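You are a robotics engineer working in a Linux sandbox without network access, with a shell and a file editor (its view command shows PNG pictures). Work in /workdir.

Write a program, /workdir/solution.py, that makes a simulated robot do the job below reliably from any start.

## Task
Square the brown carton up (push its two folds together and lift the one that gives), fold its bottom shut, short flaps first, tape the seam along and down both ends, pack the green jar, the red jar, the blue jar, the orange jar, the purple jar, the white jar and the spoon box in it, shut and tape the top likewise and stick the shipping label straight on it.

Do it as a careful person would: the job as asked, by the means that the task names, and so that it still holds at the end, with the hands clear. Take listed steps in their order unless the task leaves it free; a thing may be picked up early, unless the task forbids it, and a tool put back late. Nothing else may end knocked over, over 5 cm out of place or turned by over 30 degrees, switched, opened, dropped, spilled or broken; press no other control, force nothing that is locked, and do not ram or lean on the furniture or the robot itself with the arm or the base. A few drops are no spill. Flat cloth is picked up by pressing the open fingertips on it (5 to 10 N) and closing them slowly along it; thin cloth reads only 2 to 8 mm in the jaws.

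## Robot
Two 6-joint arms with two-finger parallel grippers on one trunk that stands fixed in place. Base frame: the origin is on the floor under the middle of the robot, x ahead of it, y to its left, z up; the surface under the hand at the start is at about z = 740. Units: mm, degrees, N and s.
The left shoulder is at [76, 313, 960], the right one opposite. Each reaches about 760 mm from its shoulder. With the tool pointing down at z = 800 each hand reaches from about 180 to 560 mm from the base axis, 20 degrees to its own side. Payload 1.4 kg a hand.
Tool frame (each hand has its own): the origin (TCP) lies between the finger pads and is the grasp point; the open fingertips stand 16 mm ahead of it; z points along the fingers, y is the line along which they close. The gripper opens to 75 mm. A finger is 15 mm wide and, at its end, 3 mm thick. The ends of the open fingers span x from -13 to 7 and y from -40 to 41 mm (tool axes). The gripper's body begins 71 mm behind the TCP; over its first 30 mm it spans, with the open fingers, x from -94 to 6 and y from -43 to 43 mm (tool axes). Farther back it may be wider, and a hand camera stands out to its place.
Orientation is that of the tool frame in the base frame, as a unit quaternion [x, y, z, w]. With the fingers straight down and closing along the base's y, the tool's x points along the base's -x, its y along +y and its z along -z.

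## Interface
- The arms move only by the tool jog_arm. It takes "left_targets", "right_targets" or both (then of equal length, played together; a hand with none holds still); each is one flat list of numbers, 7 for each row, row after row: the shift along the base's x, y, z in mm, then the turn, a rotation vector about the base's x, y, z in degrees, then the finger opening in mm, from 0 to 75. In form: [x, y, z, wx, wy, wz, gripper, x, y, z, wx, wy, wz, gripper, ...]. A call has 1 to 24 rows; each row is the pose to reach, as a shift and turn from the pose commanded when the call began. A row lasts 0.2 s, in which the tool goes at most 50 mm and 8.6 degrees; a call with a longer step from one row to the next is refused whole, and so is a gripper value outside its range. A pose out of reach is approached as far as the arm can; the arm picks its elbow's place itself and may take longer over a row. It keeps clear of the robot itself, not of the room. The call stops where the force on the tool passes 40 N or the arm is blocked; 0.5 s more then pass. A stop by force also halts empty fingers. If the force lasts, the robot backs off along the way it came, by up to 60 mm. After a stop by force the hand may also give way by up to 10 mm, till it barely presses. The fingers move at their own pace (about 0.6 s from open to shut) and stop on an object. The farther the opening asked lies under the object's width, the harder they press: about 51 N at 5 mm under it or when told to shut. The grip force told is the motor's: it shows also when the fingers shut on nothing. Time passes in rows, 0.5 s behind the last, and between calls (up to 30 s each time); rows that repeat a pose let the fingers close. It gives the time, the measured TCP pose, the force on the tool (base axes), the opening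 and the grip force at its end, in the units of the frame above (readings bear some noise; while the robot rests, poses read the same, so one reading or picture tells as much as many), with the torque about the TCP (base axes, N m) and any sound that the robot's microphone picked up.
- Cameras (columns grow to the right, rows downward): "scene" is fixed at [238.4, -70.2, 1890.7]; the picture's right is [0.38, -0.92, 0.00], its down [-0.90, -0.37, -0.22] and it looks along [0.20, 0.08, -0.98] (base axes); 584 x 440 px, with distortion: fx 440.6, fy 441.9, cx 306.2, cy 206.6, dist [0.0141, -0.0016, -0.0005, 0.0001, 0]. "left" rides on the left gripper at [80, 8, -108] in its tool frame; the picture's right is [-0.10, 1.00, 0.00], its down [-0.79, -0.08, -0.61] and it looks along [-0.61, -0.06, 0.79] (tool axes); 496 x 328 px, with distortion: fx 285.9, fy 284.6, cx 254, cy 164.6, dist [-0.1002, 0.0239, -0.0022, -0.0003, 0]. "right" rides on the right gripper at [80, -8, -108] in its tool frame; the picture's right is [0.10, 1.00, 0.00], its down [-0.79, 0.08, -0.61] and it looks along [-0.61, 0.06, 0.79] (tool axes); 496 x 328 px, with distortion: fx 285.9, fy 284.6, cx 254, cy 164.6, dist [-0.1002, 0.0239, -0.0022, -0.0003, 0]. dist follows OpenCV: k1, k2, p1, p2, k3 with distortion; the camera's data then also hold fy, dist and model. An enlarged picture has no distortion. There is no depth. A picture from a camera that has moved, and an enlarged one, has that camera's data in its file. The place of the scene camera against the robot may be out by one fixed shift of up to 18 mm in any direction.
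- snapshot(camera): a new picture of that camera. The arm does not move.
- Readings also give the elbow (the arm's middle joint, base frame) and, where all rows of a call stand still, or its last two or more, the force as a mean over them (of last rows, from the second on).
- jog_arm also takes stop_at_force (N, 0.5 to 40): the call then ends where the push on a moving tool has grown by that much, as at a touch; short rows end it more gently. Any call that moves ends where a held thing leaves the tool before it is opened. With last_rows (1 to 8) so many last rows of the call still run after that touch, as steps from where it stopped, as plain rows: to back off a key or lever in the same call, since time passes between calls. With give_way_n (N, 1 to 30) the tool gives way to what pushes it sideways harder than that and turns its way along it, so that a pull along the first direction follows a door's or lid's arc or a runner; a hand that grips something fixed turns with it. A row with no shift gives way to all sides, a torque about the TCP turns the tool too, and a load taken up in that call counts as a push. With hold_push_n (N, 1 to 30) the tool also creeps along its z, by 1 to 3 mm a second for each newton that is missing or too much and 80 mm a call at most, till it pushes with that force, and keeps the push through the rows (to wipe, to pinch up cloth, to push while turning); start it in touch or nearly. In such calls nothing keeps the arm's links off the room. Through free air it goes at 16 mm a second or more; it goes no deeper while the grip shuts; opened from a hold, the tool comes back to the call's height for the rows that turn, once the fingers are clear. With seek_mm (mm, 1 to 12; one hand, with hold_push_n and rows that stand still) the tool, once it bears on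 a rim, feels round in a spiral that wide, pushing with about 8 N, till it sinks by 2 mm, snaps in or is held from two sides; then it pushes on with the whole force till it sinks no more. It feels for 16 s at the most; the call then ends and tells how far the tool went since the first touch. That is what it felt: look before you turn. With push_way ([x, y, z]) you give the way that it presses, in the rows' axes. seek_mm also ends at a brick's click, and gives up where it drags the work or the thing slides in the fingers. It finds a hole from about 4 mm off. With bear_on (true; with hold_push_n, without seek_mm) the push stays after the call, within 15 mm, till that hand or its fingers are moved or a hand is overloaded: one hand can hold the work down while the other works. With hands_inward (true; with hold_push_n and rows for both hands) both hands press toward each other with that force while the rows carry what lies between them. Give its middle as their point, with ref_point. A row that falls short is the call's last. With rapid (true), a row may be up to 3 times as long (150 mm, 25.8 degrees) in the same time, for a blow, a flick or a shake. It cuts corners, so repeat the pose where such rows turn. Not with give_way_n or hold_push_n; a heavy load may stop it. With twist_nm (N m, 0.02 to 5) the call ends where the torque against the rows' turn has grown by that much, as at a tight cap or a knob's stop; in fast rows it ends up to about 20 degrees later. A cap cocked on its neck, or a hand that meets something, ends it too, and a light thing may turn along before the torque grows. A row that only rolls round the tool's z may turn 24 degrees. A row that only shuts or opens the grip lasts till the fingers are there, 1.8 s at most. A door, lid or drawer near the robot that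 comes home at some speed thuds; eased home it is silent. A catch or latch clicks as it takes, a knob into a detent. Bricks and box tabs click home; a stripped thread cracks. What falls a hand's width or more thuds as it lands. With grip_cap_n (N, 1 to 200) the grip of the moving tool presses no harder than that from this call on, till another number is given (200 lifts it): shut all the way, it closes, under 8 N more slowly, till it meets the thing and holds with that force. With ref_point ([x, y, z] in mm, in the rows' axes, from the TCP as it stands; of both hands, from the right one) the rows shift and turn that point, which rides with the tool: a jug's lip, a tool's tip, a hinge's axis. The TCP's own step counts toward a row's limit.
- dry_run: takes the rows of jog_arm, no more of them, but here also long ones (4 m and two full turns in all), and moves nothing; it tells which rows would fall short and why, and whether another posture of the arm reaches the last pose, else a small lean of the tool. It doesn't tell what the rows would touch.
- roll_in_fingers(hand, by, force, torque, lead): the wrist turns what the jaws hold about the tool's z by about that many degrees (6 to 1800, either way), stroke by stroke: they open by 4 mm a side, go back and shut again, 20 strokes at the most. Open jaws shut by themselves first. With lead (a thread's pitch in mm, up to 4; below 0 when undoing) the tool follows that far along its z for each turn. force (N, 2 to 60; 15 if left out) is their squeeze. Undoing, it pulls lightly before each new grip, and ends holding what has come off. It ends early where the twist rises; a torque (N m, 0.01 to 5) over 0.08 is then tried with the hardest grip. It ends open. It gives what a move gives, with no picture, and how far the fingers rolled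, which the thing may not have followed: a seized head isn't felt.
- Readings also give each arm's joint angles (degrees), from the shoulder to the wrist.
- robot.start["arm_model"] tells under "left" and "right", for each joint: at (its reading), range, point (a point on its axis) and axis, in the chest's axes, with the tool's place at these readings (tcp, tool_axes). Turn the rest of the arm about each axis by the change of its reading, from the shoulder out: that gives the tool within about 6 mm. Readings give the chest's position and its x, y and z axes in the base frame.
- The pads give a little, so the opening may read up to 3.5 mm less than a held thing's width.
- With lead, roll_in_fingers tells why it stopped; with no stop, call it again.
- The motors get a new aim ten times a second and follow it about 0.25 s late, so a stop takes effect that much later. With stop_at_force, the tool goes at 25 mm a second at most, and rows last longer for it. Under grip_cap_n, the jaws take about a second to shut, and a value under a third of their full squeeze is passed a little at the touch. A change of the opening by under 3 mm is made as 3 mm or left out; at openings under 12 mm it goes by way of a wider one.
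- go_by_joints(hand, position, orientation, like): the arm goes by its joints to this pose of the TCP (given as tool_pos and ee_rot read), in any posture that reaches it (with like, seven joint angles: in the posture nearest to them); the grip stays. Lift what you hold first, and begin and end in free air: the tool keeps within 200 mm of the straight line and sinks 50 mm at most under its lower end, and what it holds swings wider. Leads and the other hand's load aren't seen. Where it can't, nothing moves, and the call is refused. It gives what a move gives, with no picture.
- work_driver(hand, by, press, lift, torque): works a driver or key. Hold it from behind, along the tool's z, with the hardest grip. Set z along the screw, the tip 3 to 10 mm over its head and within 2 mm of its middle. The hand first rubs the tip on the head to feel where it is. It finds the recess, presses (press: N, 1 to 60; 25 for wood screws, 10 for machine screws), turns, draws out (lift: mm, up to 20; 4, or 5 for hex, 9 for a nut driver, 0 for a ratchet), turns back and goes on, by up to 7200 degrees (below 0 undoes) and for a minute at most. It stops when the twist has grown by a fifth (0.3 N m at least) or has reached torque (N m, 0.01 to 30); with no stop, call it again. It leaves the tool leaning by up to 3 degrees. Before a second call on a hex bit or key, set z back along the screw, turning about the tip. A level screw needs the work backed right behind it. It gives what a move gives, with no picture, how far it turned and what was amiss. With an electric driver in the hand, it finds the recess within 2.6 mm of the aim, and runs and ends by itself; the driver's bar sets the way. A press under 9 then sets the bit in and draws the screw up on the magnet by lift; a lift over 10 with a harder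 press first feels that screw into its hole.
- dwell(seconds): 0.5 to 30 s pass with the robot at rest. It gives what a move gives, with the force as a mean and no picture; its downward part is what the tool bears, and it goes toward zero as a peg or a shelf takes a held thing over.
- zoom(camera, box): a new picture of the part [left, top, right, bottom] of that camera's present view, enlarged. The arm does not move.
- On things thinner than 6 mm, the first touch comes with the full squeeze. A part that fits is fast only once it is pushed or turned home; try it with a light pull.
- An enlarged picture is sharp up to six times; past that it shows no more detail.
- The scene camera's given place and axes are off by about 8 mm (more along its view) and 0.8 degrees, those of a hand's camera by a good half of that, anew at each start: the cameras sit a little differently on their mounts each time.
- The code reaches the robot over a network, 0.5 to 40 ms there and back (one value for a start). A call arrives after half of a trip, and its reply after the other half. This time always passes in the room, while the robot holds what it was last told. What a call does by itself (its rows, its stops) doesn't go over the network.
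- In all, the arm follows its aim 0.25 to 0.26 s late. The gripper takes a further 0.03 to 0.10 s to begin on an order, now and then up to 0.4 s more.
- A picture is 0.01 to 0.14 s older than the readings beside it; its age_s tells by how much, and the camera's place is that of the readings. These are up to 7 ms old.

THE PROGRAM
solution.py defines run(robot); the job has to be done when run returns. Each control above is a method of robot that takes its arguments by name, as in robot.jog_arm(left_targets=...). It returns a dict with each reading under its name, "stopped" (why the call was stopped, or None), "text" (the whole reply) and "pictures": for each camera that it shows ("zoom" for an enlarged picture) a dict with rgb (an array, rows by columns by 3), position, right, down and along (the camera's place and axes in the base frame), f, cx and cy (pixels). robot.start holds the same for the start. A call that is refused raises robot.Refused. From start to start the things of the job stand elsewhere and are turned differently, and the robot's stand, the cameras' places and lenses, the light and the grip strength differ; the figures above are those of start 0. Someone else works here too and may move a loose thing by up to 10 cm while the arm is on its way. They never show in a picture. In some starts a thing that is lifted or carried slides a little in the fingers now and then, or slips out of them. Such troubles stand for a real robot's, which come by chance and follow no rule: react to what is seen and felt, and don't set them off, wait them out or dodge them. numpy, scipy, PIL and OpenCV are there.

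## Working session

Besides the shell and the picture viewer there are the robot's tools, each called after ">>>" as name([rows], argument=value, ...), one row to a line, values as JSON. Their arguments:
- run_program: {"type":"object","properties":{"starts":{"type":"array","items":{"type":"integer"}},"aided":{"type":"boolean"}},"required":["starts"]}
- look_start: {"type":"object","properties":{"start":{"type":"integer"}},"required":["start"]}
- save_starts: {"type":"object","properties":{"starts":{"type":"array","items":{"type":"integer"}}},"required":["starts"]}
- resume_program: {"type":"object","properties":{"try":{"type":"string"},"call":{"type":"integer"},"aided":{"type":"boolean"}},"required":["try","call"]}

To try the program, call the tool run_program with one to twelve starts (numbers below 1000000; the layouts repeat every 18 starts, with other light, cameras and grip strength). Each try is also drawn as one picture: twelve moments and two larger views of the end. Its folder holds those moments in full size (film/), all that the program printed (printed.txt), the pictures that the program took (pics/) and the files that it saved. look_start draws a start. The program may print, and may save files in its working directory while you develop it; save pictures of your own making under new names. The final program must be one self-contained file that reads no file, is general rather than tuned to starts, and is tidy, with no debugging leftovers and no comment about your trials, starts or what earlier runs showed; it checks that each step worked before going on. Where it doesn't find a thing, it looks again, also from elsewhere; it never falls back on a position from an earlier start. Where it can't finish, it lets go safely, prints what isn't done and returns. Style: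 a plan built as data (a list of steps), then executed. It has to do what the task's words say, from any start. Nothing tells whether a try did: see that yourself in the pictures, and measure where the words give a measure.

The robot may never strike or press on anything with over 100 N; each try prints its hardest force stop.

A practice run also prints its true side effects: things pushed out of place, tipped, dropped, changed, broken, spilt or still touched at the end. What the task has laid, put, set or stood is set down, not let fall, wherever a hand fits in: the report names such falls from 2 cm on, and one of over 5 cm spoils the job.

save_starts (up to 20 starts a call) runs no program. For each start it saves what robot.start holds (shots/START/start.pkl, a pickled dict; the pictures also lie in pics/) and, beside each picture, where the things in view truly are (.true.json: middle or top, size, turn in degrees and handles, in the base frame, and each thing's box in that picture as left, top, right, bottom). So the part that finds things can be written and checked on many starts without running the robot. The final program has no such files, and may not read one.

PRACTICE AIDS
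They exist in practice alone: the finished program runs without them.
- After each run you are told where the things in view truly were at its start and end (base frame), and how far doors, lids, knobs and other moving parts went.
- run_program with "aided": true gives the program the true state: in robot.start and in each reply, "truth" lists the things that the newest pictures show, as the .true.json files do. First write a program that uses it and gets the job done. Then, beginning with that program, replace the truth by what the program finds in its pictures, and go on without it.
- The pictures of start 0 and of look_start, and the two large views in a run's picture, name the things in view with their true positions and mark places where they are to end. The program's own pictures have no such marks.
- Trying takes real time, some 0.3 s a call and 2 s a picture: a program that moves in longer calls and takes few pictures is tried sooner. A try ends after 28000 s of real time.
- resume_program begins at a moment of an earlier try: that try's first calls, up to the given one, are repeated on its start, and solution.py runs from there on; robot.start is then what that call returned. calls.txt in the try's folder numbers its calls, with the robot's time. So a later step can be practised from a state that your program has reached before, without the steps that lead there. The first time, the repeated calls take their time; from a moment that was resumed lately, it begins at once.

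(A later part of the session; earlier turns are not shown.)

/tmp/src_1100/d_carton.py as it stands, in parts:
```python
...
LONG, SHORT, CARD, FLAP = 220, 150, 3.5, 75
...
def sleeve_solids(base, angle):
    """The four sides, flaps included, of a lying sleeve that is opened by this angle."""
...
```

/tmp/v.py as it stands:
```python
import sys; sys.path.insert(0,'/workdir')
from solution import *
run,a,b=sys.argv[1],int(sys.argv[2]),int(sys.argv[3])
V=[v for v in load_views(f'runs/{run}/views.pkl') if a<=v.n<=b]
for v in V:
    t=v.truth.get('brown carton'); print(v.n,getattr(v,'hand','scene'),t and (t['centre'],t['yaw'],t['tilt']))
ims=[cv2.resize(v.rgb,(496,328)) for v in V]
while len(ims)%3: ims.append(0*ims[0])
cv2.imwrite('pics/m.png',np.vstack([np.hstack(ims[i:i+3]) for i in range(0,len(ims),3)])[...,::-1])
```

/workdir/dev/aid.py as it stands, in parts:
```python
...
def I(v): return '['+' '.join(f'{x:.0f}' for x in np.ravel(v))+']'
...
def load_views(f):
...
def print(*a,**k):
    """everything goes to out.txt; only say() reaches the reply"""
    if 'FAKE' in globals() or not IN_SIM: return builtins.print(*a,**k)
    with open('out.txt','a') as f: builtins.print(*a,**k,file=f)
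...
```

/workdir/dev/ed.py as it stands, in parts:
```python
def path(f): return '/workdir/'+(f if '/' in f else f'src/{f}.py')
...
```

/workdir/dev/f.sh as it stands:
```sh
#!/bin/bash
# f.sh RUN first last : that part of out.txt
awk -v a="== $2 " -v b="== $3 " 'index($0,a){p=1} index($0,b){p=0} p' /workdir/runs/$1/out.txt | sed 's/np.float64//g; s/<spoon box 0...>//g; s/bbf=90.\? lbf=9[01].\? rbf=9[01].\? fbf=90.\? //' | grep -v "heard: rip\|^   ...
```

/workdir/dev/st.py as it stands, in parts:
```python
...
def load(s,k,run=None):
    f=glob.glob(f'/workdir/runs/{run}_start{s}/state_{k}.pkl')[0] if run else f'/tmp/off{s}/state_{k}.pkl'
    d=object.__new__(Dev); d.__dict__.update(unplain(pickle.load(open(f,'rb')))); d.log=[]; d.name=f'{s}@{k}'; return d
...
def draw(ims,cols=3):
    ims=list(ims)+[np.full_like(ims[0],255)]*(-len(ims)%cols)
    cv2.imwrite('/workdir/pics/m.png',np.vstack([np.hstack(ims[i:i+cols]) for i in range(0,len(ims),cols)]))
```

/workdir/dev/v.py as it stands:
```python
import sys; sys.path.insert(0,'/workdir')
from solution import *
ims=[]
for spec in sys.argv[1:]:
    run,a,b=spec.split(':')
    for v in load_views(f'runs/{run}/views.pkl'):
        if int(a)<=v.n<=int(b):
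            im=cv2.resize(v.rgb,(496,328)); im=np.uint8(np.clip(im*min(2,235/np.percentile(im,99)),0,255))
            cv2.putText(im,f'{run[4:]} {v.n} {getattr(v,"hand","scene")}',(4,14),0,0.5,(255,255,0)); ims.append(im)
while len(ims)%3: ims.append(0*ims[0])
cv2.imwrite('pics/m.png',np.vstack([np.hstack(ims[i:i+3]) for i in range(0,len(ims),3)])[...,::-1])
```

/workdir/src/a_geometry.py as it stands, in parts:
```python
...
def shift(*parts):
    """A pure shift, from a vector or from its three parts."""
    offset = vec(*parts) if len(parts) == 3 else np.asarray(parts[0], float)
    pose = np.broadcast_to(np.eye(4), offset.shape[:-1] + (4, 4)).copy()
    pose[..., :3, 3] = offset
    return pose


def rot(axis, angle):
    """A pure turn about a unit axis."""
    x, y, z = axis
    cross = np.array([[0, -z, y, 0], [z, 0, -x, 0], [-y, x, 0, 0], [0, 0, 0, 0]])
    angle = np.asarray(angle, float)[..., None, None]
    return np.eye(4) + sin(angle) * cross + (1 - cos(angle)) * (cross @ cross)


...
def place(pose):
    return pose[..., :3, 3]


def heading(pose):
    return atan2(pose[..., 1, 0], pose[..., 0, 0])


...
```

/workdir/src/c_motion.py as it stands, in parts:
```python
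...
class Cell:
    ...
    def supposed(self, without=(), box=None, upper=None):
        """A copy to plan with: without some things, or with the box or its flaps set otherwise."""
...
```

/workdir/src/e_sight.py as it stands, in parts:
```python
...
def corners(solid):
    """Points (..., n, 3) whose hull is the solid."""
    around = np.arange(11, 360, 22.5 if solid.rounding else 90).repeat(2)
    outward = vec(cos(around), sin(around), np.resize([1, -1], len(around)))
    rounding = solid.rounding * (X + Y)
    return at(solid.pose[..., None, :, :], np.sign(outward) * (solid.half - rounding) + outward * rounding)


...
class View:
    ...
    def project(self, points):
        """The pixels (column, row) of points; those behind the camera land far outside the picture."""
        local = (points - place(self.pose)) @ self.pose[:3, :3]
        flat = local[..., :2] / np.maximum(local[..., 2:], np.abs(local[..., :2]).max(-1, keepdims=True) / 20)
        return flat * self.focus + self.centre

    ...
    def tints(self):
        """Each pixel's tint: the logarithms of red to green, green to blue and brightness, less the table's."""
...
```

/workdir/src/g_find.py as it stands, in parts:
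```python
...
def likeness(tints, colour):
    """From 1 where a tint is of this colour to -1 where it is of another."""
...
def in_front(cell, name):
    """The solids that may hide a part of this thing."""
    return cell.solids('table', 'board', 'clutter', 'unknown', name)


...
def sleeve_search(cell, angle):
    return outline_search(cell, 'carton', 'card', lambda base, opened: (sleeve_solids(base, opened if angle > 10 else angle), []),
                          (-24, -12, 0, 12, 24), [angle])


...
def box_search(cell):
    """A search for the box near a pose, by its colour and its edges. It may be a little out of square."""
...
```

View /workdir/pics/m.png

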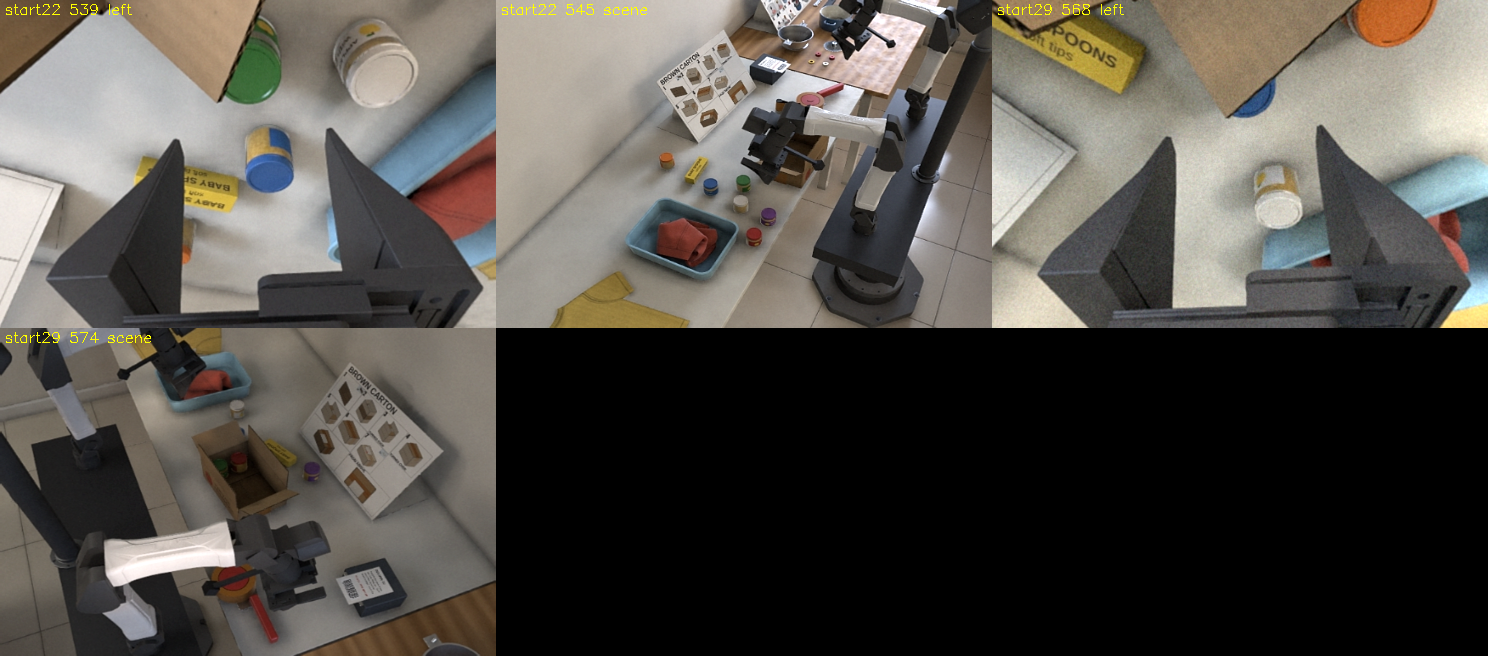

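```bash
cd /workdir; W=230 dev/f.sh 063_start21 1 5 | tail -22; echo; W=200 dev/f.sh 063_start28 3 5 | tail -32; echo;  W=200 dev/f.sh 063_start33 3 5 | tail -22
```

```text
[276] squeezed(5, 6, 7) |L p[332 302 778] e[-9 -18 9] F[ 0.1 -0.3 -0.5] w0 |R p[320 30 865] e[9 19 6] F[-0.2 -0.3  1.4] w34
     lw=2 rw=2? [258 190 742] y-96 t0
[277] squeezed(8, 9) |L p[324 186 779] e[-4 -9 7] F[-0.3  3.   2.8] w0 |R p[308 -57 885] e[6 10 4] F[-0.2 -0.2 -0.4] w34
     lw=2 rw=2? [258 190 742] y-96 t0
[278] squeezed(10, 11) |L p[325 191 754] e[-4 -7 10] F[ 0.1 -3.7 -3.7] w0 |R p[312 19 885] e[2 9 2] F[ 0.2 -0.4  0.9] w34
     lw=2 rw=2? [258 190 742] y-96 t0
[285] held |L p[325 191 754] e[-4 -7 10] F[ 0.1 -2.9 -3.1] w0 |R p[315 14 874] e[5 4 -3] F[ 0.1 -0.  -0.8] w34
     lw=2 rw=2? [258 190 742] y-96 t0
[308] over |L p[342 299 873] e[3 1 -0] F[-0.1 -3.6 -3.6] w0 |R p[316 68 821] e[-0 -4 -4] F[ 0.4 -0.  -1. ] w34
     lw=2 rw=2? [258 190 742] y-96 t0
[309] released |L p[345 301 872] e[3 1 -0] F[-0.1 -3.4 -3.5] w0 |R p[303 -38 937] e[1 -2 -1] F[-0.1  0.4 -0.4] w34
     lw=2 rw=2? [258 190 742] y-96 t0
     lw=2 rw=2? [258 190 742] y-96 t0
square the carton up: the left camera cannot get there
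     lw=2 rw=2? [258 190 742] y-96 t0
square the carton up: the left camera cannot get there
     lw=2 rw=2? [258 190 742] y-96 t0
square the carton up: the left camera cannot get there
     lw=2 rw=2? [258 190 742] y-96 t0
square the carton up: the left camera cannot get there
     lw=2 rw=2? [258 190 742] y-96 t0
memory 286 cpu 41

     lw=89 rw=89 [314 18 759] y-96 t0
[284] carried |L p[354 211 882] e[-1 -3 3] F[-0.4 -3.   1.2] w0 |R p[326 -12 881] e[0 3 2] F[0.7 0.  2.5] w0
     lw=89 rw=89 [350 103 759] y-97 t0
[286] carried |L p[355 210 865] e[-1 -4 4] F[-0.1 -3.9  0.5] w0 |R p[327 -12 864] e[0 2 3] F[0.3 3.9 0.6] w0
     lw=89 rw=89 [350 102 742] y-97 t0
<box 0.55 skew -2><box 0.55 skew -2>seen [0 -2 2 -7]   box [341 100 818] [83] err [1 -0 -2] yaw -0.4     lw=89 rw=89? [350 102 742] y-97 t0
stand -inf 1.18
carry [380 60 818] [90] {'left': 0, 'right': 2} [(2.22), (2.23)]
strayed 0 [304] carried |L p[362 201 882] e[-1 -3 2] F[ 0.1 -2.9  1.4] w0 |R p[344 -22 883] e[3 2 4] F[0.5 5.1 0.2] w0
     lw=89 rw=89 [362 92 760] y-95 t0
[306] carried |L p[380 171 884] e[-2 -4 4] F[ 0.5 -4.   0.3] w0 |R p[382 -53 885] e[1 2 6] F[ 0.5  9.1 -2.1] w0
     lw=89 rw=89 [389 61 762] y-90 t1
[308] carried |L p[380 171 867] e[-2 -4 6] F[ 0.8 -7.2 -1.7] w0 |R p[381 -53 868] e[-0 2 7] F[ 0.6 11.  -3. ] w0
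     lw=89 rw=89 [389 61 745] y-90 t1
<box 0.59 skew -1><box 0.59 skew -1>seen [-4 -0 0 0]   box [380 60 818] [90] err [1 -0 -2] yaw 0.1     lw=89 rw=89? [389 62 742] y-90 t0
stand -inf 1.81
carry [320 40 860] [90] {'left': 0, 'right': 2} [(2.0), (2.13)]
strayed 0 [327] carried |L p[328 166 889] e[-5 -4 3] F[ 1.5 -4.2  0.5] w0 |R p[332 -59 888] e[-0 1 3] F[ 0.2  9.6 -2.6] w0
     lw=89 rw=89 [329 56 804] y-89 t31
[329] carried |L p[308 153 920] e[2 -3 4] F[-1.  -4.3  0.2] w0 |R p[307 -73 917] e[2 2 1] F[-0.   5.1  0.2] w0
     lw=89 rw=89 [232 42 922] y-89 t116
[331] carried |L p[319 151 902] e[-1 -4 10] F[ 0.2 -7.2 -3.2] w0 |R p[319 -73 901] e[0 2 9] F[ 0.4  7.4 -2.9] w0
     lw=90 rw=90 [243 40 910] y-90 t116
<box 0.47 skew 1><box 0.20 skew -3>stand it bottom up: the left camera cannot get there
     lw=90 rw=90? [167 41 857] y-90 t88
<box 0.47 skew 0><box 0.21 skew -4>stand it bottom up: the left camera cannot get there
     lw=90 rw=90? [167 41 857] y-90 t88
<box 0.45 skew 1><box 0.22 skew -2>stand it bottom up: the left camera cannot get there
     lw=90 rw=90? [167 41 857] y-90 t88
<box 0.45 skew 1><box 0.21 skew -3>stand it bottom up: the left camera cannot get there
     lw=90 rw=90? [167 41 857] y-90 t88
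memory 292 cpu 146

[292] squeezed(2, 3, 4) |L p[432 60 747] e[5 -5 4] F[  2.3 -11.5   1.3] w0 |R p[509 -271 819] e[-2 5 -2] F[-3.3 10.6  1.4] w35
     lw=30 rw=2? [424 -54 742] y-71 t0
[293] squeezed(5, 6, 7) |L p[428 62 769] e[1 -2 0] F[ 1.1 -4.8  1. ] w0 |R p[503 -242 858] e[4 -3 -1] F[-2.   5.7 -0.1] w35
     lw=55 rw=2? [424 -54 742] y-71 t0
[294] squeezed(8, 9) |L p[470 -54 769] e[-0 5 -2] F[ 1.2 -9.1 -1.7] w0 |R p[527 -320 883] e[-0 -0 3] F[-0.7  4.4 -4.1] w34
     lw=74 rw=2? [424 -54 742] y-71 t0
[295] squeezed(10, 11) |L p[471 -58 744] e[2 -0 1] F[ 0.2 -3.   1.7] w0 |R p[501 -231 889] e[0 15 5] F[-0.8 -2.2 -3.8] w34
     lw=109 rw=2? [424 -54 742] y-71 t0
[297] held |L p[471 -59 745] e[2 -1 2] F[ 0.3 -2.9  1.3] w0 |R p[501 -231 887] e[-0 15 4] F[-0.5 -1.8 -7.8] w34
     lw=110 rw=2? [424 -54 742] y-71 t0
[301] over |L p[436 38 872] e[-1 1 -1] F[-0.5  0.2 -0.4] w0 |R p[481 -188 852] e[0 -1 6] F[  0.8   1.6 -12.7] w34
     lw=135 rw=2? [424 -54 742] y-71 t0
[302] released |L p[436 40 870] e[-1 1 -1] F[-0.5  0.2 -0.4] w0 |R p[514 -290 938] e[1 1 0] F[-0.5 -0.7  0.6] w34
     lw=90 rw=2? [476 -186 742] y-74 t0
     lw=90? rw=2? [476 -186 742] y-74 t0
<carton 0.15><carton 0.40><carton 0.40><carton 0.54><carton 0.11><carton 0.64><carton 0.44><carton 0.59><carton 0.25><carton 0.14><carton 0.84><carton 0.84><carton 0.09><carton 0.34><carton 0.39><cart
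     lw=90? rw=90? [476 -186 742] y-74 t0
<carton 0.17><carton 0.36><carton 0.41><carton 0.51><carton 0.12><carton 0.47><carton 0.61><carton 0.57><carton 0.25><carton 0.15><carton 0.83><carton 0.83><carton 0.10><carton 0.36><carton 0.35><cart
     lw=90? rw=90? [476 -186 742] y-74 t0
<carton 0.18><carton 0.43><carton 0.43><carton 0.45><carton 0.13><carton 0.61><carton 0.58><carton 0.63><carton 0.25><carton 0.15><carton 0.84><carton 0.84><carton 0.09><carton 0.39><carton 0.35><cart
     lw=90? rw=90? [476 -186 742] y-74 t0
memory 269 cpu 79
```

```bash
cd /workdir; W=600 dev/f.sh 063_start33 3 5 | head -12;  W=900 dev/f.sh 063_start33 3 5 | tail -7 | head -2; echo; W=300 dev/f.sh 063_start21 3 5 | head -12; sed -n 1,116p src/m_fold.py
```

```text
== 3 square the carton up [call 220 t=310 real 295 cpu 35 mem 269]
<carton 0.81><tape gun 0.98>park 27 [323 -504 769] [28]
<tape gun 0.94>gun check True [-1 -0 0]
[244] held lifted [-2 3 -2][-1 1 -3] w 21.8
[247] held carried [-2 2 -2][-1 -0 -3] w 21.8
[249] down |R p[351 -489 752] e[1 0 2] F[-0.6 -0.7 -3.6] w22
<tape gun 0.99>strayed 442 square the carton up: the carton has been moved
     lw=2 rw=2 [424 -54 742] y-71 t0
<carton 0.83>strayed 0 [281] squeezed(1,) |L p[435 58 747] e[8 -7 4] F[  3.8 -17.3  -0.2] w0 |R p[511 -289 749] e[-7 6 -1] F[-4.2 16.9  2.6] w36
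     lw=2 rw=2? [424 -54 742] y-71 t0
[282] squeezed(2, 3, 4) |L p[433 63 746] e[7 -2 3] F[  2.5 -14.1  -1. ] w0 |R p[512 -280 815] e[1 -4 -4] F[-3.9 12.5  3.7] w35
     lw=2 rw=2? [424 -54 742] y-71 t0
<carton 0.15><carton 0.40><carton 0.40><carton 0.54><carton 0.11><carton 0.64><carton 0.44><carton 0.59><carton 0.25><carton 0.14><carton 0.84><carton 0.84><carton 0.09><carton 0.34><carton 0.39><carton 0.51><carton 0.82><carton 0.78><carton 0.95><carton 0.95><carton 0.20><carton 0.19><carton 0.52><carton 0.44><carton 0.37><carton 0.38><carton 0.48><carton 0.48><carton 0.20><carton 0.89><carton 0.88><carton 0.89>square the carton up: the carton is not to be seen
     lw=90? rw=90? [476 -186 742] y-74 t0

== 3 square the carton up [call 235 t=338 real 331 cpu 33 mem 286]
<carton 0.96>move blue jar left Hold(lean=0, offset=0, depth=18.0) 2.19 2.16 [455 300 786]
item check True [ 2. -1.  0.]
[256] held lifted [1 -2 26] t0 w 45.6
[259] held carried [-2 -0 25] t0 w 45.6
[261] down |L p[456 301 772] e[1 1 2] F[-0.3  0.5 -3.7] w46
strayed 0 [274] squeezed(1,) |L p[338 313 746] e[-2 -5 2] F[ -1.8 -18.   -0.6] w0 |R p[311 -34 752] e[6 9 2] F[ 1.1 17.6 -1. ] w36
     lw=2 rw=2? [267 217 742] y-96 t0
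[275] squeezed(2, 3, 4) |L p[321 279 762] e[-19 -39 19] F[0.  0.6 2.1] w0 |R p[327 22 836] e[20 46 16] F[-0.1  3.1 -2.9] w34
     lw=2 rw=2? [258 190 742] y-96 t0
[276] squeezed(5, 6, 7) |L p[332 302 778] e[-9 -18 9] F[ 0.1 -0.3 -0.5] w0 |R p[320 30 865] e[9 19 6] F[-0.2 -0.3  1.4] w34
     lw=2 rw=2? [258 190 742] y-96 t0
# ---------------------------------------------------------------------------------------------
# Squaring, turning and folding the carton
# ---------------------------------------------------------------------------------------------

# Stages of squaring: opening angle, squeezing force, slide to the right, lift of the left fold.
SQUEEZE = ((2, 0, 0, 0), (2, 19, 0, 0), (8, 19, 0, 0), (16, 17, 0, 0), (30, 13, 0, 0), (40, 9, 0, 4),
           (50, 7, 0, 14), (60, 5.5, 0, 26), (70, 4.5, 60, 28), (80, 4, 130, 28), (92, 3.5, 130, 12),
           (104, 3, 130, 0))
CAGE = 34
PRESS_SPOTS = (-100, -85, -70, -57, -33, -17, 0, 17, 33, 57, 70, 85, 100)


def inset(x):
    """How far the edge of the flat sleeve stands back at this place: the flaps are narrower."""
    return CARD * (np.abs(x) > LONG_WALL / 2)


def cage_point(angle, lean):
    """Where the lower fingertip goes: on the fold at first, later with the corner between the jaws."""
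    share = np.clip((angle - 30) / 40, 0, 1)
    rise = 0.7 + share * (CARD - CAGE * sin(lean) - 0.7)
    steep = np.maximum(angle, 70)
    return right_fold(angle) + vec(0, -share * (CARD + rise * cos(steep)) / sin(steep), rise)


Squaring = namedtuple('Squaring', 'left left_contact right over rest')
CAGE_CONTACT = vec(-3, -CAGE / 2, TIP)


def plan_square(cell):
    """Ways for both hands to open the sleeve from where it stands and to over-fold it."""
    angle, _, slide, lift = np.array(SQUEEZE, float).T
    base, angle = cell.sleeve, np.maximum(angle, cell.opened)
    slide = slide * np.clip(at(inv(cell.flat), place(base))[1] / slide[-1] + 1, 0, 1)
    bases = base @ shift(0, -slide - LONG / 2, 0) @ rot(X, atan2(lift, LONG)) @ shift(0, LONG / 2, 0)
    rest, early = base @ shift(0, -slide[-1], 0), np.clip((60 - angle) / 30, 0, 1)

    c = choices(x=PRESS_SPOTS, lean=(24, 30), late=(36, 48), out=(0, 14), spin=(0, 25, 50))
    lean = c.lean + (c.late - c.lean) * np.clip((angle - 55) / 35, 0, 1)
    attitude = rot(X, -lean) @ rot(Y, -c.out) @ rot(Z, c.spin) @ DOWN
    tip_corners = vec(np.array([-5, -5, 6, 6]), np.array([-3, 3, -3, 3]), TIP)
    tips = along(attitude[:, :1], tip_corners)
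    lead = np.exp(-tips[..., 1:2]) / np.exp(-tips[..., 1:2]).sum(1, keepdims=True)
    contact = (lead * tip_corners).sum(1, keepdims=True)
    height = np.maximum(2.8, 0.7 + along(attitude[:, :1], contact)[..., 2] - tips[..., 2].min(1, keepdims=True))
    lefts = shift(at(bases, vec(c.x, LONG / 2 - inset(c.x) * early, height)) - place(base)) @ base
    lefts = cell.options('left', lefts @ attitude @ shift(-contact), 0, np.abs(c.x + 10) / 150 + (height - 2.8) / 3,
                         without=['carton'], touched=sleeve_solids(bases, angle))
    if not lefts:
        return -np.inf, None
    left, left_x = lefts[0], c.x[lefts[0].number, 0]

    c = choices(x=PRESS_SPOTS, lean=(16, 22), out=(0, 8, 16))
    attitude = rot(X, c.lean) @ rot(Y, -c.out) @ DOWN @ shift(-CAGE_CONTACT)
    rights = bases @ shift(cage_point(angle, c.lean) + vec(c.x, inset(c.x) * early, 0)) @ attitude
    overs = rest @ shift(cage_point(vec(100, 112, 120, 128, OVERFOLD), c.lean) + vec(c.x, 0, 0)) @ attitude
    joint, free = cell.room('right', rights, CAGE, without=['carton'])
    joint = np.minimum(joint, joint_room(cell.arms['right'].joints_for(overs)).min(-1))
    cost = np.abs(c.x - left_x) / 150 + np.abs(c.x + 10) / 300 + c.out / 100 + inset(c.x) / 5
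    score, n = top(zip(merit(joint, free) - cost.ravel(), itertools.count()))
    return weakest(left.merit, score), Squaring(left.way, contact[left.number, 0], rights[n], overs[n], rest)


def square_up(cell):
    """Opens the flat sleeve, carries it clear of the goods and over-folds it so that it stays square."""
    left, right, base = cell.arms['left'], cell.arms['right'], cell.sleeve
    ways = best(plan_square(cell))
    left.contact, right.contact = ways.left_contact, CAGE_CONTACT
    line = unit(at(ways.left, left.contact) - at(ways.right, right.contact)) * np.array(SQUEEZE)[:, 1:2]
    flat = cell.opened < 15

    def stand(away, up=(0, 0)):
        return {'left': Aim(shift(along(base, away * Y) + up[0] * Z) @ ways.left[0], 0),
                'right': Aim(shift(along(base, -away * Y) + up[1] * Z) @ ways.right[0], CAGE)}

    def squeeze(*stages, up=(0, 0)):
        cell.move(speed=14, hold=1,
                  left=[Aim(shift(up[0] * Z) @ ways.left[k], 0, -line[k]) for k in stages],
                  right=[Aim(shift(up[1] * Z) @ ways.right[k], CAGE, line[k]) for k in stages])
        cell.st(f'squeezed{stages}'); cell.ang()  #dbg
        return norm(at(left.pose, left.contact) - at(right.pose, right.contact))

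    for hand, aim in stand(6 if flat else 20, (70, 70)).items():
        cell.travel(hand, aim.pose, aim.opening)
    expect_unmoved(cell)
    for up in ((0, 0), (-0.5, -1.5), (0, 1.5), (1.5, 0), (1.5, 3), (0, -3)):
        cell.move(speed=18, hold=1, **stand(6 if flat else 20, up))
        cell.move(hold=1, **stand(-1.5, up))
        if not flat:
            break
        if 'FAKE' in globals(): break  #dbg
        if squeeze(1, up=up) - squeeze(2, 3, 4, up=up) > 0:
            break
        squeeze(3, 2, 1, 0, up=up)
    else:
        raise Trouble('the sleeve did not open')
    cell.set_sleeve(base, 30)
    for stages in ((5, 6, 7), (8, 9), (10, 11)):
        squeeze(*stages)
    cell.set_sleeve(ways.rest, 90)
    cell.move(hold=1, right=Aim(None, CAGE, line[-1] - 5 * Z))
    cell.press('right', -Z, 7, most=5)
    cell.st('held'); cell.ang()  #dbg
    cell.move(left=[Aim(shift(along(base, step)) @ ways.left[-1]) for step in ((0, 25, 30), (0, 100, 130))])
    cell.move(speed=14, right=[Aim(pose, CAGE, -4 * Z) for pose in ways.over[1:]])
    cell.press('right', -Z, 7)
    cell.call('dwell', seconds=4)
    cell.st('over'); cell.ang()  #dbg
    cell.move(speed=14, right=[Aim(shift(0, 0, 3) @ pose) for pose in (*ways.over[-2::-1], ways.right[-2])]
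              + [Aim(shift(along(base, (0, -25, 45))) @ ways.right[-2])])
    left.contact = right.contact = TIP * Z
    cell.st('released'); cell.zoom_at(place(ways.rest), 400); cell.ang()  #dbg
    cell.go_home(*HANDS)
    cell.snap('scene'); cell.ang()  #dbg
```

```bash
cd /workdir; for r in runs/06[0-3]_start*; do grep -h -A2 "squeezed(1,)" $r/out.txt 2>/dev/null | grep -v "lw=" | sed 's/.*squeezed/s/; s/ w[0-9]*//g' | tr '\n' ' ' | cut -c1-250; echo " ${r:5}"; done | grep -v "^ 0"; grep -h "touch\|^after" runs/063_start21/out.txt | cut -c1-200
```

```text
s(1,) |L p[416 163 746] e[-0 -8 3] F[ -0.6 -16.2   1.1] |R p[402 -193 752] e[2 8 3] F[ 1.2 17.8 -2.9] s(2, 3, 4) |L p[415 165 746] e[-1 -6 3] F[ -0.8 -10.4   2.8] |R p[400 -175 822] e[3 7 2] F[ 0.3 10.9 -2.8] 
s(1,) |L p[338 155 746] e[3 -6 3] F[ -1.  -17.3  -0.1] |R p[329 -196 752] e[4 6 3] F[ 0.4 18.2 -3.7] s(2, 3, 4) |L p[339 157 746] e[4 -4 3] F[ -1.2 -13.4  -1.2] |R p[329 -178 820] e[3 4 1] F[-0.3 11.5 -1.1] 
s(1,) |L p[504 160 747] e[0 -8 4] F[ -0.7 -17.9  -0.8] |R p[486 -194 750] e[-2 9 1] F[ 0.8 16.6  1.3] s(2, 3, 4) |L p[505 164 746] e[1 -3 3] F[ -0.8 -12.6   0.9] |R p[486 -186 816] e[-2 -3 -3] F[ 0.6 13.1 -0.1] -- s(1,) |L p[504 159 746] e[-0 -8 4] F
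s(1,) |L p[571 109 747] e[-4 -10 3] F[ -4.4 -15.8   1.5] |R p[490 -237 751] e[2 8 2] F[ 4.4 17.  -1.4] s(2, 3, 4) |L p[573 112 748] e[-1 -7 4] F[ -2.4 -11.8   0.5] |R p[492 -220 821] e[2 5 1] F[ 2.8 11.1 -2.4] 
s(1,) |L p[321 177 746] e[3 -7 3] F[ -1.5 -18.   -1.8] |R p[302 -179 751] e[3 7 2] F[ 0.5 18.4 -3.9] s(2, 3, 4) |L p[320 179 746] e[2 -5 3] F[ -1.2 -12.7  -0.4] |R p[305 -161 821] e[5 5 2] F[-0.4 13.  -7.7] 
s(1,) |L p[342 139 750] e[9 -6 6] F[  4.3 -19.9  -5.2] |R p[407 -203 749] e[-6 6 0] F[-3.9 16.4  2.1] s(2, 3, 4) |L p[342 141 748] e[9 -4 4] F[  2.5 -13.3  -1.5] |R p[404 -186 819] e[-4 3 -0] F[-2.6 11.4 -1.4] 
s(1,) |L p[314 105 746] e[5 -6 3] F[  0.6 -17.9  -0.2] |R p[326 -249 750] e[-6 6 0] F[-0.3 17.4 -0.2] s(2, 3, 4) |L p[315 106 746] e[5 -5 3] F[ -0.2 -13.7  -0.9] |R p[327 -233 818] e[-5 2 -2] F[-0.9 10.6  2.2] 
s(1,) |L p[416 164 746] e[-1 -7 2] F[ -0.5 -15.8   2.2] |R p[403 -192 752] e[3 9 3] F[ 0.9 17.1 -1.2] s(2, 3, 4) |L p[417 165 747] e[0 -6 3] F[ -0.8 -12.2   0. ] |R p[400 -174 821] e[3 7 2] F[ 0.5 10.7 -2.1] 
s(1,) |L p[337 156 746] e[3 -6 3] F[ -0.9 -16.9   0.7] |R p[328 -194 751] e[5 6 2] F[ 0.1 17.4 -1.2] s(2, 3, 4) |L p[337 158 746] e[2 -4 3] F[ -0.8 -12.5   0.4] |R p[328 -177 820] e[4 4 1] F[-0.3 11.5 -1.3] 
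s(1,) |L p[504 159 747] e[1 -8 4] F[ -0.8 -17.7  -0.5] |R p[487 -194 751] e[0 8 2] F[ 0.9 16.9 -0.3] s(2, 3, 4) |L p[503 162 746] e[-1 -5 3] F[ -0.5 -11.4   1.6] |R p[488 -178 819] e[1 4 -1] F[-0.4 10.4  1.1] 
s(1,) |L p[430 58 748] e[5 -7 4] F[ -0.2 -17.3  -0.1] |R p[428 -313 750] e[-5 7 0] F[ 0.1 17.3  0.5] s(2, 3, 4) |L p[429 62 746] e[4 -3 3] F[ -0.4 -13.4  -0.2] |R p[427 -304 817] e[-0 -4 -2] F[-0.4 13.1  1.8] -- s(1,) |L p[430 56 748] e[5 -9 5] F[ -0
s(1,) |L p[560 109 746] e[-3 -9 3] F[ -4.  -16.1   1.4] |R p[490 -237 752] e[1 8 3] F[ 3.6 17.5 -1.2] s(2, 3, 4) |L p[564 112 747] e[-0 -6 4] F[ -2.4 -11.8   1.1] |R p[490 -221 819] e[0 4 -0] F[ 2.1 11.2 -0.6] 
s(1,) |L p[322 180 747] e[2 -7 4] F[ -1.5 -17.6  -1.6] |R p[302 -176 751] e[3 6 2] F[ 0.7 17.4 -0.6] s(2, 3, 4) |L p[321 181 745] e[1 -5 2] F[ -0.7 -10.7   2.6] |R p[304 -159 821] e[4 4 2] F[-0.  12.2 -5.3] 
s(1,) |L p[344 141 749] e[9 -6 5] F[  3.8 -18.9  -3.5] |R p[407 -201 750] e[-4 6 1] F[-3.5 17.1 -0.5] s(2, 3, 4) |L p[343 143 748] e[9 -4 4] F[  2.  -12.9  -0.9] |R p[404 -185 819] e[-3 2 -0] F[-2.2 11.3 -1.3] 
s(1,) |L p[317 105 746] e[6 -6 2] F[  0.3 -18.1  -0.6] |R p[325 -249 749] e[-7 6 -0] F[-0.8 16.8  2.2] s(2, 3, 4) |L p[316 107 745] e[5 -5 2] F[ -0.  -12.4   1.1] |R p[327 -232 819] e[-5 4 -0] F[ 0.1 11.8 -3.2] 
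s(1,) |L p[420 166 746] e[3 -7 3] F[  2.4 -16.9   0.3] |R p[467 -185 751] e[-1 8 2] F[-2.4 17.3 -1.1] s(2, 3, 4) |L p[419 167 747] e[3 -6 4] F[  1.3 -12.3   0.1] |R p[466 -168 819] e[1 6 -0] F[-1.8 10.7 -0.8] 
s(1,) |L p[338 313 746] e[-2 -5 2] F[ -1.8 -18.   -0.6] |R p[311 -34 752] e[6 9 2] F[ 1.1 17.6 -1. ] s(2, 3, 4) |L p[321 279 762] e[-19 -39 19] F[0.  0.6 2.1] |R p[327 22 836] e[20 46 16] F[-0.1  3.1 -2.9] 
s(1,) |L p[363 152 747] e[7 -6 4] F[  3.2 -18.5  -2.3] |R p[431 -197 751] e[-5 6 1] F[-3.7 17.1 -0.6] s(2, 3, 4) |L p[361 154 747] e[6 -4 3] F[  2.3 -13.5  -1.6] |R p[428 -180 819] e[-3 4 -0] F[-2.9 11.1 -0.1] 
s(1,) |L p[389 253 747] e[6 -5 3] F[  5.9 -16.3   0. ] |R p[517 -79 751] e[-6 9 2] F[-5.7 16.3 -1.6] s(2, 3, 4) |L p[389 254 747] e[6 -4 3] F[  3.4 -10.4   2.3] |R p[511 -65 819] e[-6 4 -1] F[-3.9 10.3 -1.8] 
s(1,) |L p[296 231 744] e[-2 -5 1] F[  0.1 -15.    5.2] |R p[290 -126 752] e[4 8 3] F[ 0.4 18.1 -2.4] s(2, 3, 4) |L p[295 233 745] e[-3 -3 1] F[  0.  -10.9   4. ] |R p[293 -108 820] e[5 6 1] F[-0.3 10.9 -1.6] 
s(1,) |L p[395 233 747] e[7 -5 3] F[  5.3 -16.7  -0.2] |R p[510 -101 750] e[-5 8 0] F[-6.1 16.   1.1] s(2, 3, 4) |L p[395 234 746] e[8 -4 3] F[  3.2 -11.1   1.2] |R p[504 -88 818] e[-4 3 -1] F[-4.1 10.8 -0.9] 
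s(1,) |L p[340 152 746] e[7 -7 3] F[ -0.1 -18.4  -2.6] |R p[351 -199 753] e[1 9 4] F[ 0.8 18.9 -8.3] s(2, 3, 4) |L p[339 154 747] e[5 -5 3] F[ -0.5 -12.9  -1.6] |R p[351 -180 820] e[1 7 1] F[-1.8  9.1  1.3] 
s(1,) |L p[351 279 746] e[-7 -6 3] F[ -0.2 -16.5   2.3] |R p[344 -77 754] e[8 9 4] F[ 1.1 18.1 -3.3] s(2, 3, 4) |L p[352 281 746] e[-6 -4 3] F[  0.2 -11.8   2.3] |R p[342 -59 822] e[7 7 3] F[ 0.  11.8 -3.3] 
s(1,) |L p[501 159 747] e[-0 -9 4] F[ -0.6 -16.8   0.1] |R p[489 -193 751] e[1 10 2] F[ 0.5 16.4 -0.2] s(2, 3, 4) |L p[503 161 747] e[1 -6 4] F[ -0.2 -12.6  -0.5] |R p[488 -176 819] e[0 6 -0] F[ 0.2 10.5 -0.3] 
s(1,) |L p[435 58 747] e[8 -7 4] F[  3.8 -17.3  -0.2] |R p[511 -289 749] e[-7 6 -1] F[-4.2 16.9  2.6] s(2, 3, 4) |L p[433 63 746] e[7 -2 3] F[  2.5 -14.1  -1. ] |R p[512 -280 815] e[1 -4 -4] F[-3.9 12.5  3.7] -- s(1,) |L p[434 59 747] e[8 -7 5] F[  3
friction 1.0 touch left [279.7 441.2 737.9]
friction 0.5 touch left [460.5 319.7 736.2]
friction 0.4 touch right [259.1 -79.8 738.7]
friction 0.4 touch right [399.1  19.2 737.4]
```

```bash
cd /workdir; python3 dev/v.py 063_start33:303:345 
```

```text
(no output)
```

View /workdir/pics/m.png

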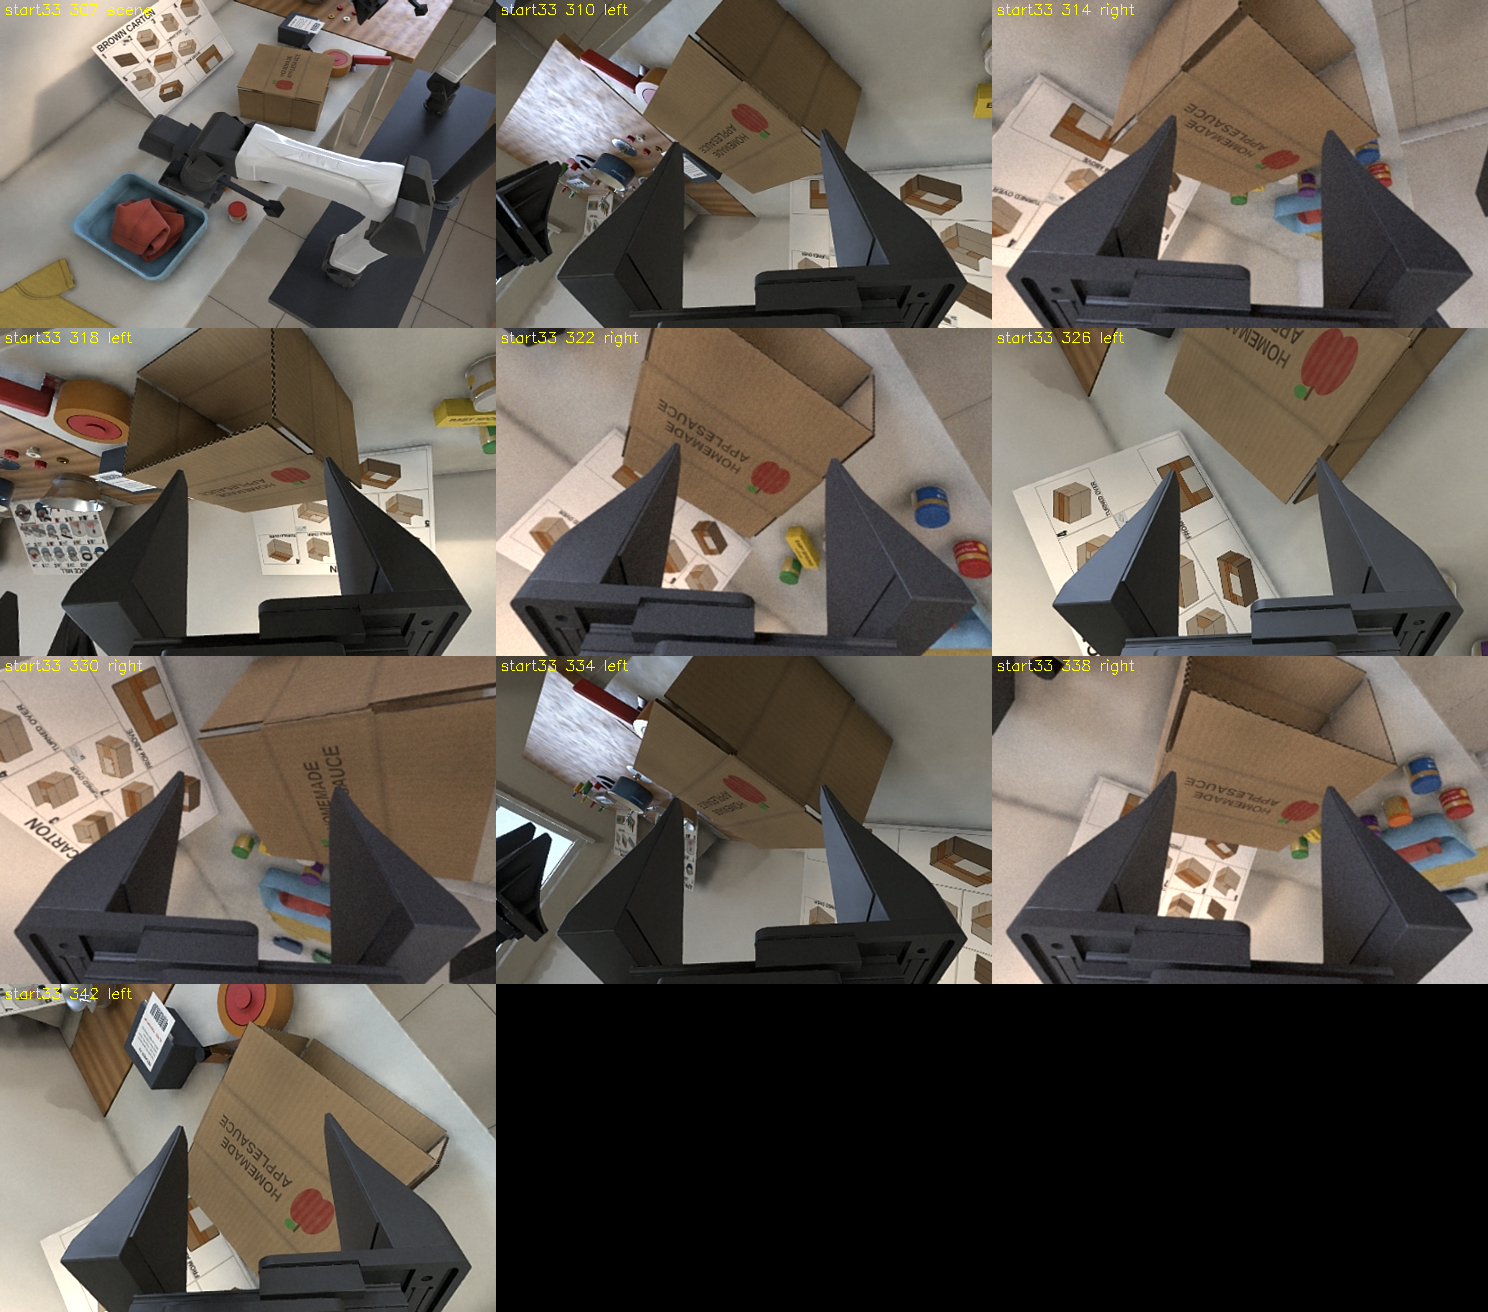

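```bash
cd /workdir; cat > /tmp/w.py <<'E'
import sys; sys.path.insert(0,'/workdir/dev')
from st import *
V={v.n:v for v in load_views('runs/063_start33/views.pkl')}
d=load(33,3,'063'); ims=[]
for pair in ((310,314),(318,322),(334,338)):
    vs=[V[n] for n in pair]; d.__dict__.update({k:x for k,x in vs[0].cell.items() if x is not None})
    f=sleeve_search(d,90)(vs,d.sleeve); print(I(place(d.sleeve)),I(heading(d.sleeve)),I(place(f.pose)),I(heading(f.pose)),f.more)
    box=d.sleeve @ shift(0, 0, SHORT / 2 + CARD) @ rot(Z, 90) @ rot(X, 90); e=d.supposed(box=box); g=box_search(e)(vs,box); print(I(place(g.pose)),I(heading(g.pose)))
    for v in vs:
        im=v.rgb.copy(); L=likeness(v.tints(),'card')*v.clear
        im=np.uint8(np.dstack([127+127*L]*3)*0.7+0.3*im)
        for s in sleeve_solids(f.pose,f.more[0]): cv2.polylines(im,[cv2.convexHull(np.int32(v.project(corners(s))))],True,(0,0,255),1)
        for s in in_front(d,'carton'): cv2.polylines(im,[cv2.convexHull(np.int32(v.project(corners(s))))],True,(0,255,0),1)
        ims.append(im)
draw(ims)
E
python3 /tmp/w.py
```

```text
<carton 0.54>[475 -172 740] [19] [478 -178 740] [9] [98.6]
<box 0.57 skew 0>[481 -184 818] [106]
<carton 0.59>[475 -172 740] [19] [492 -184 740] [16] [91.8]
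<box 0.58 skew -0>[483 -184 818] [106]
<carton 0.28>[475 -172 740] [19] [491 -176 740] [-3] [104.]
<box 0.56 skew -0>[481 -184 818] [106]
```

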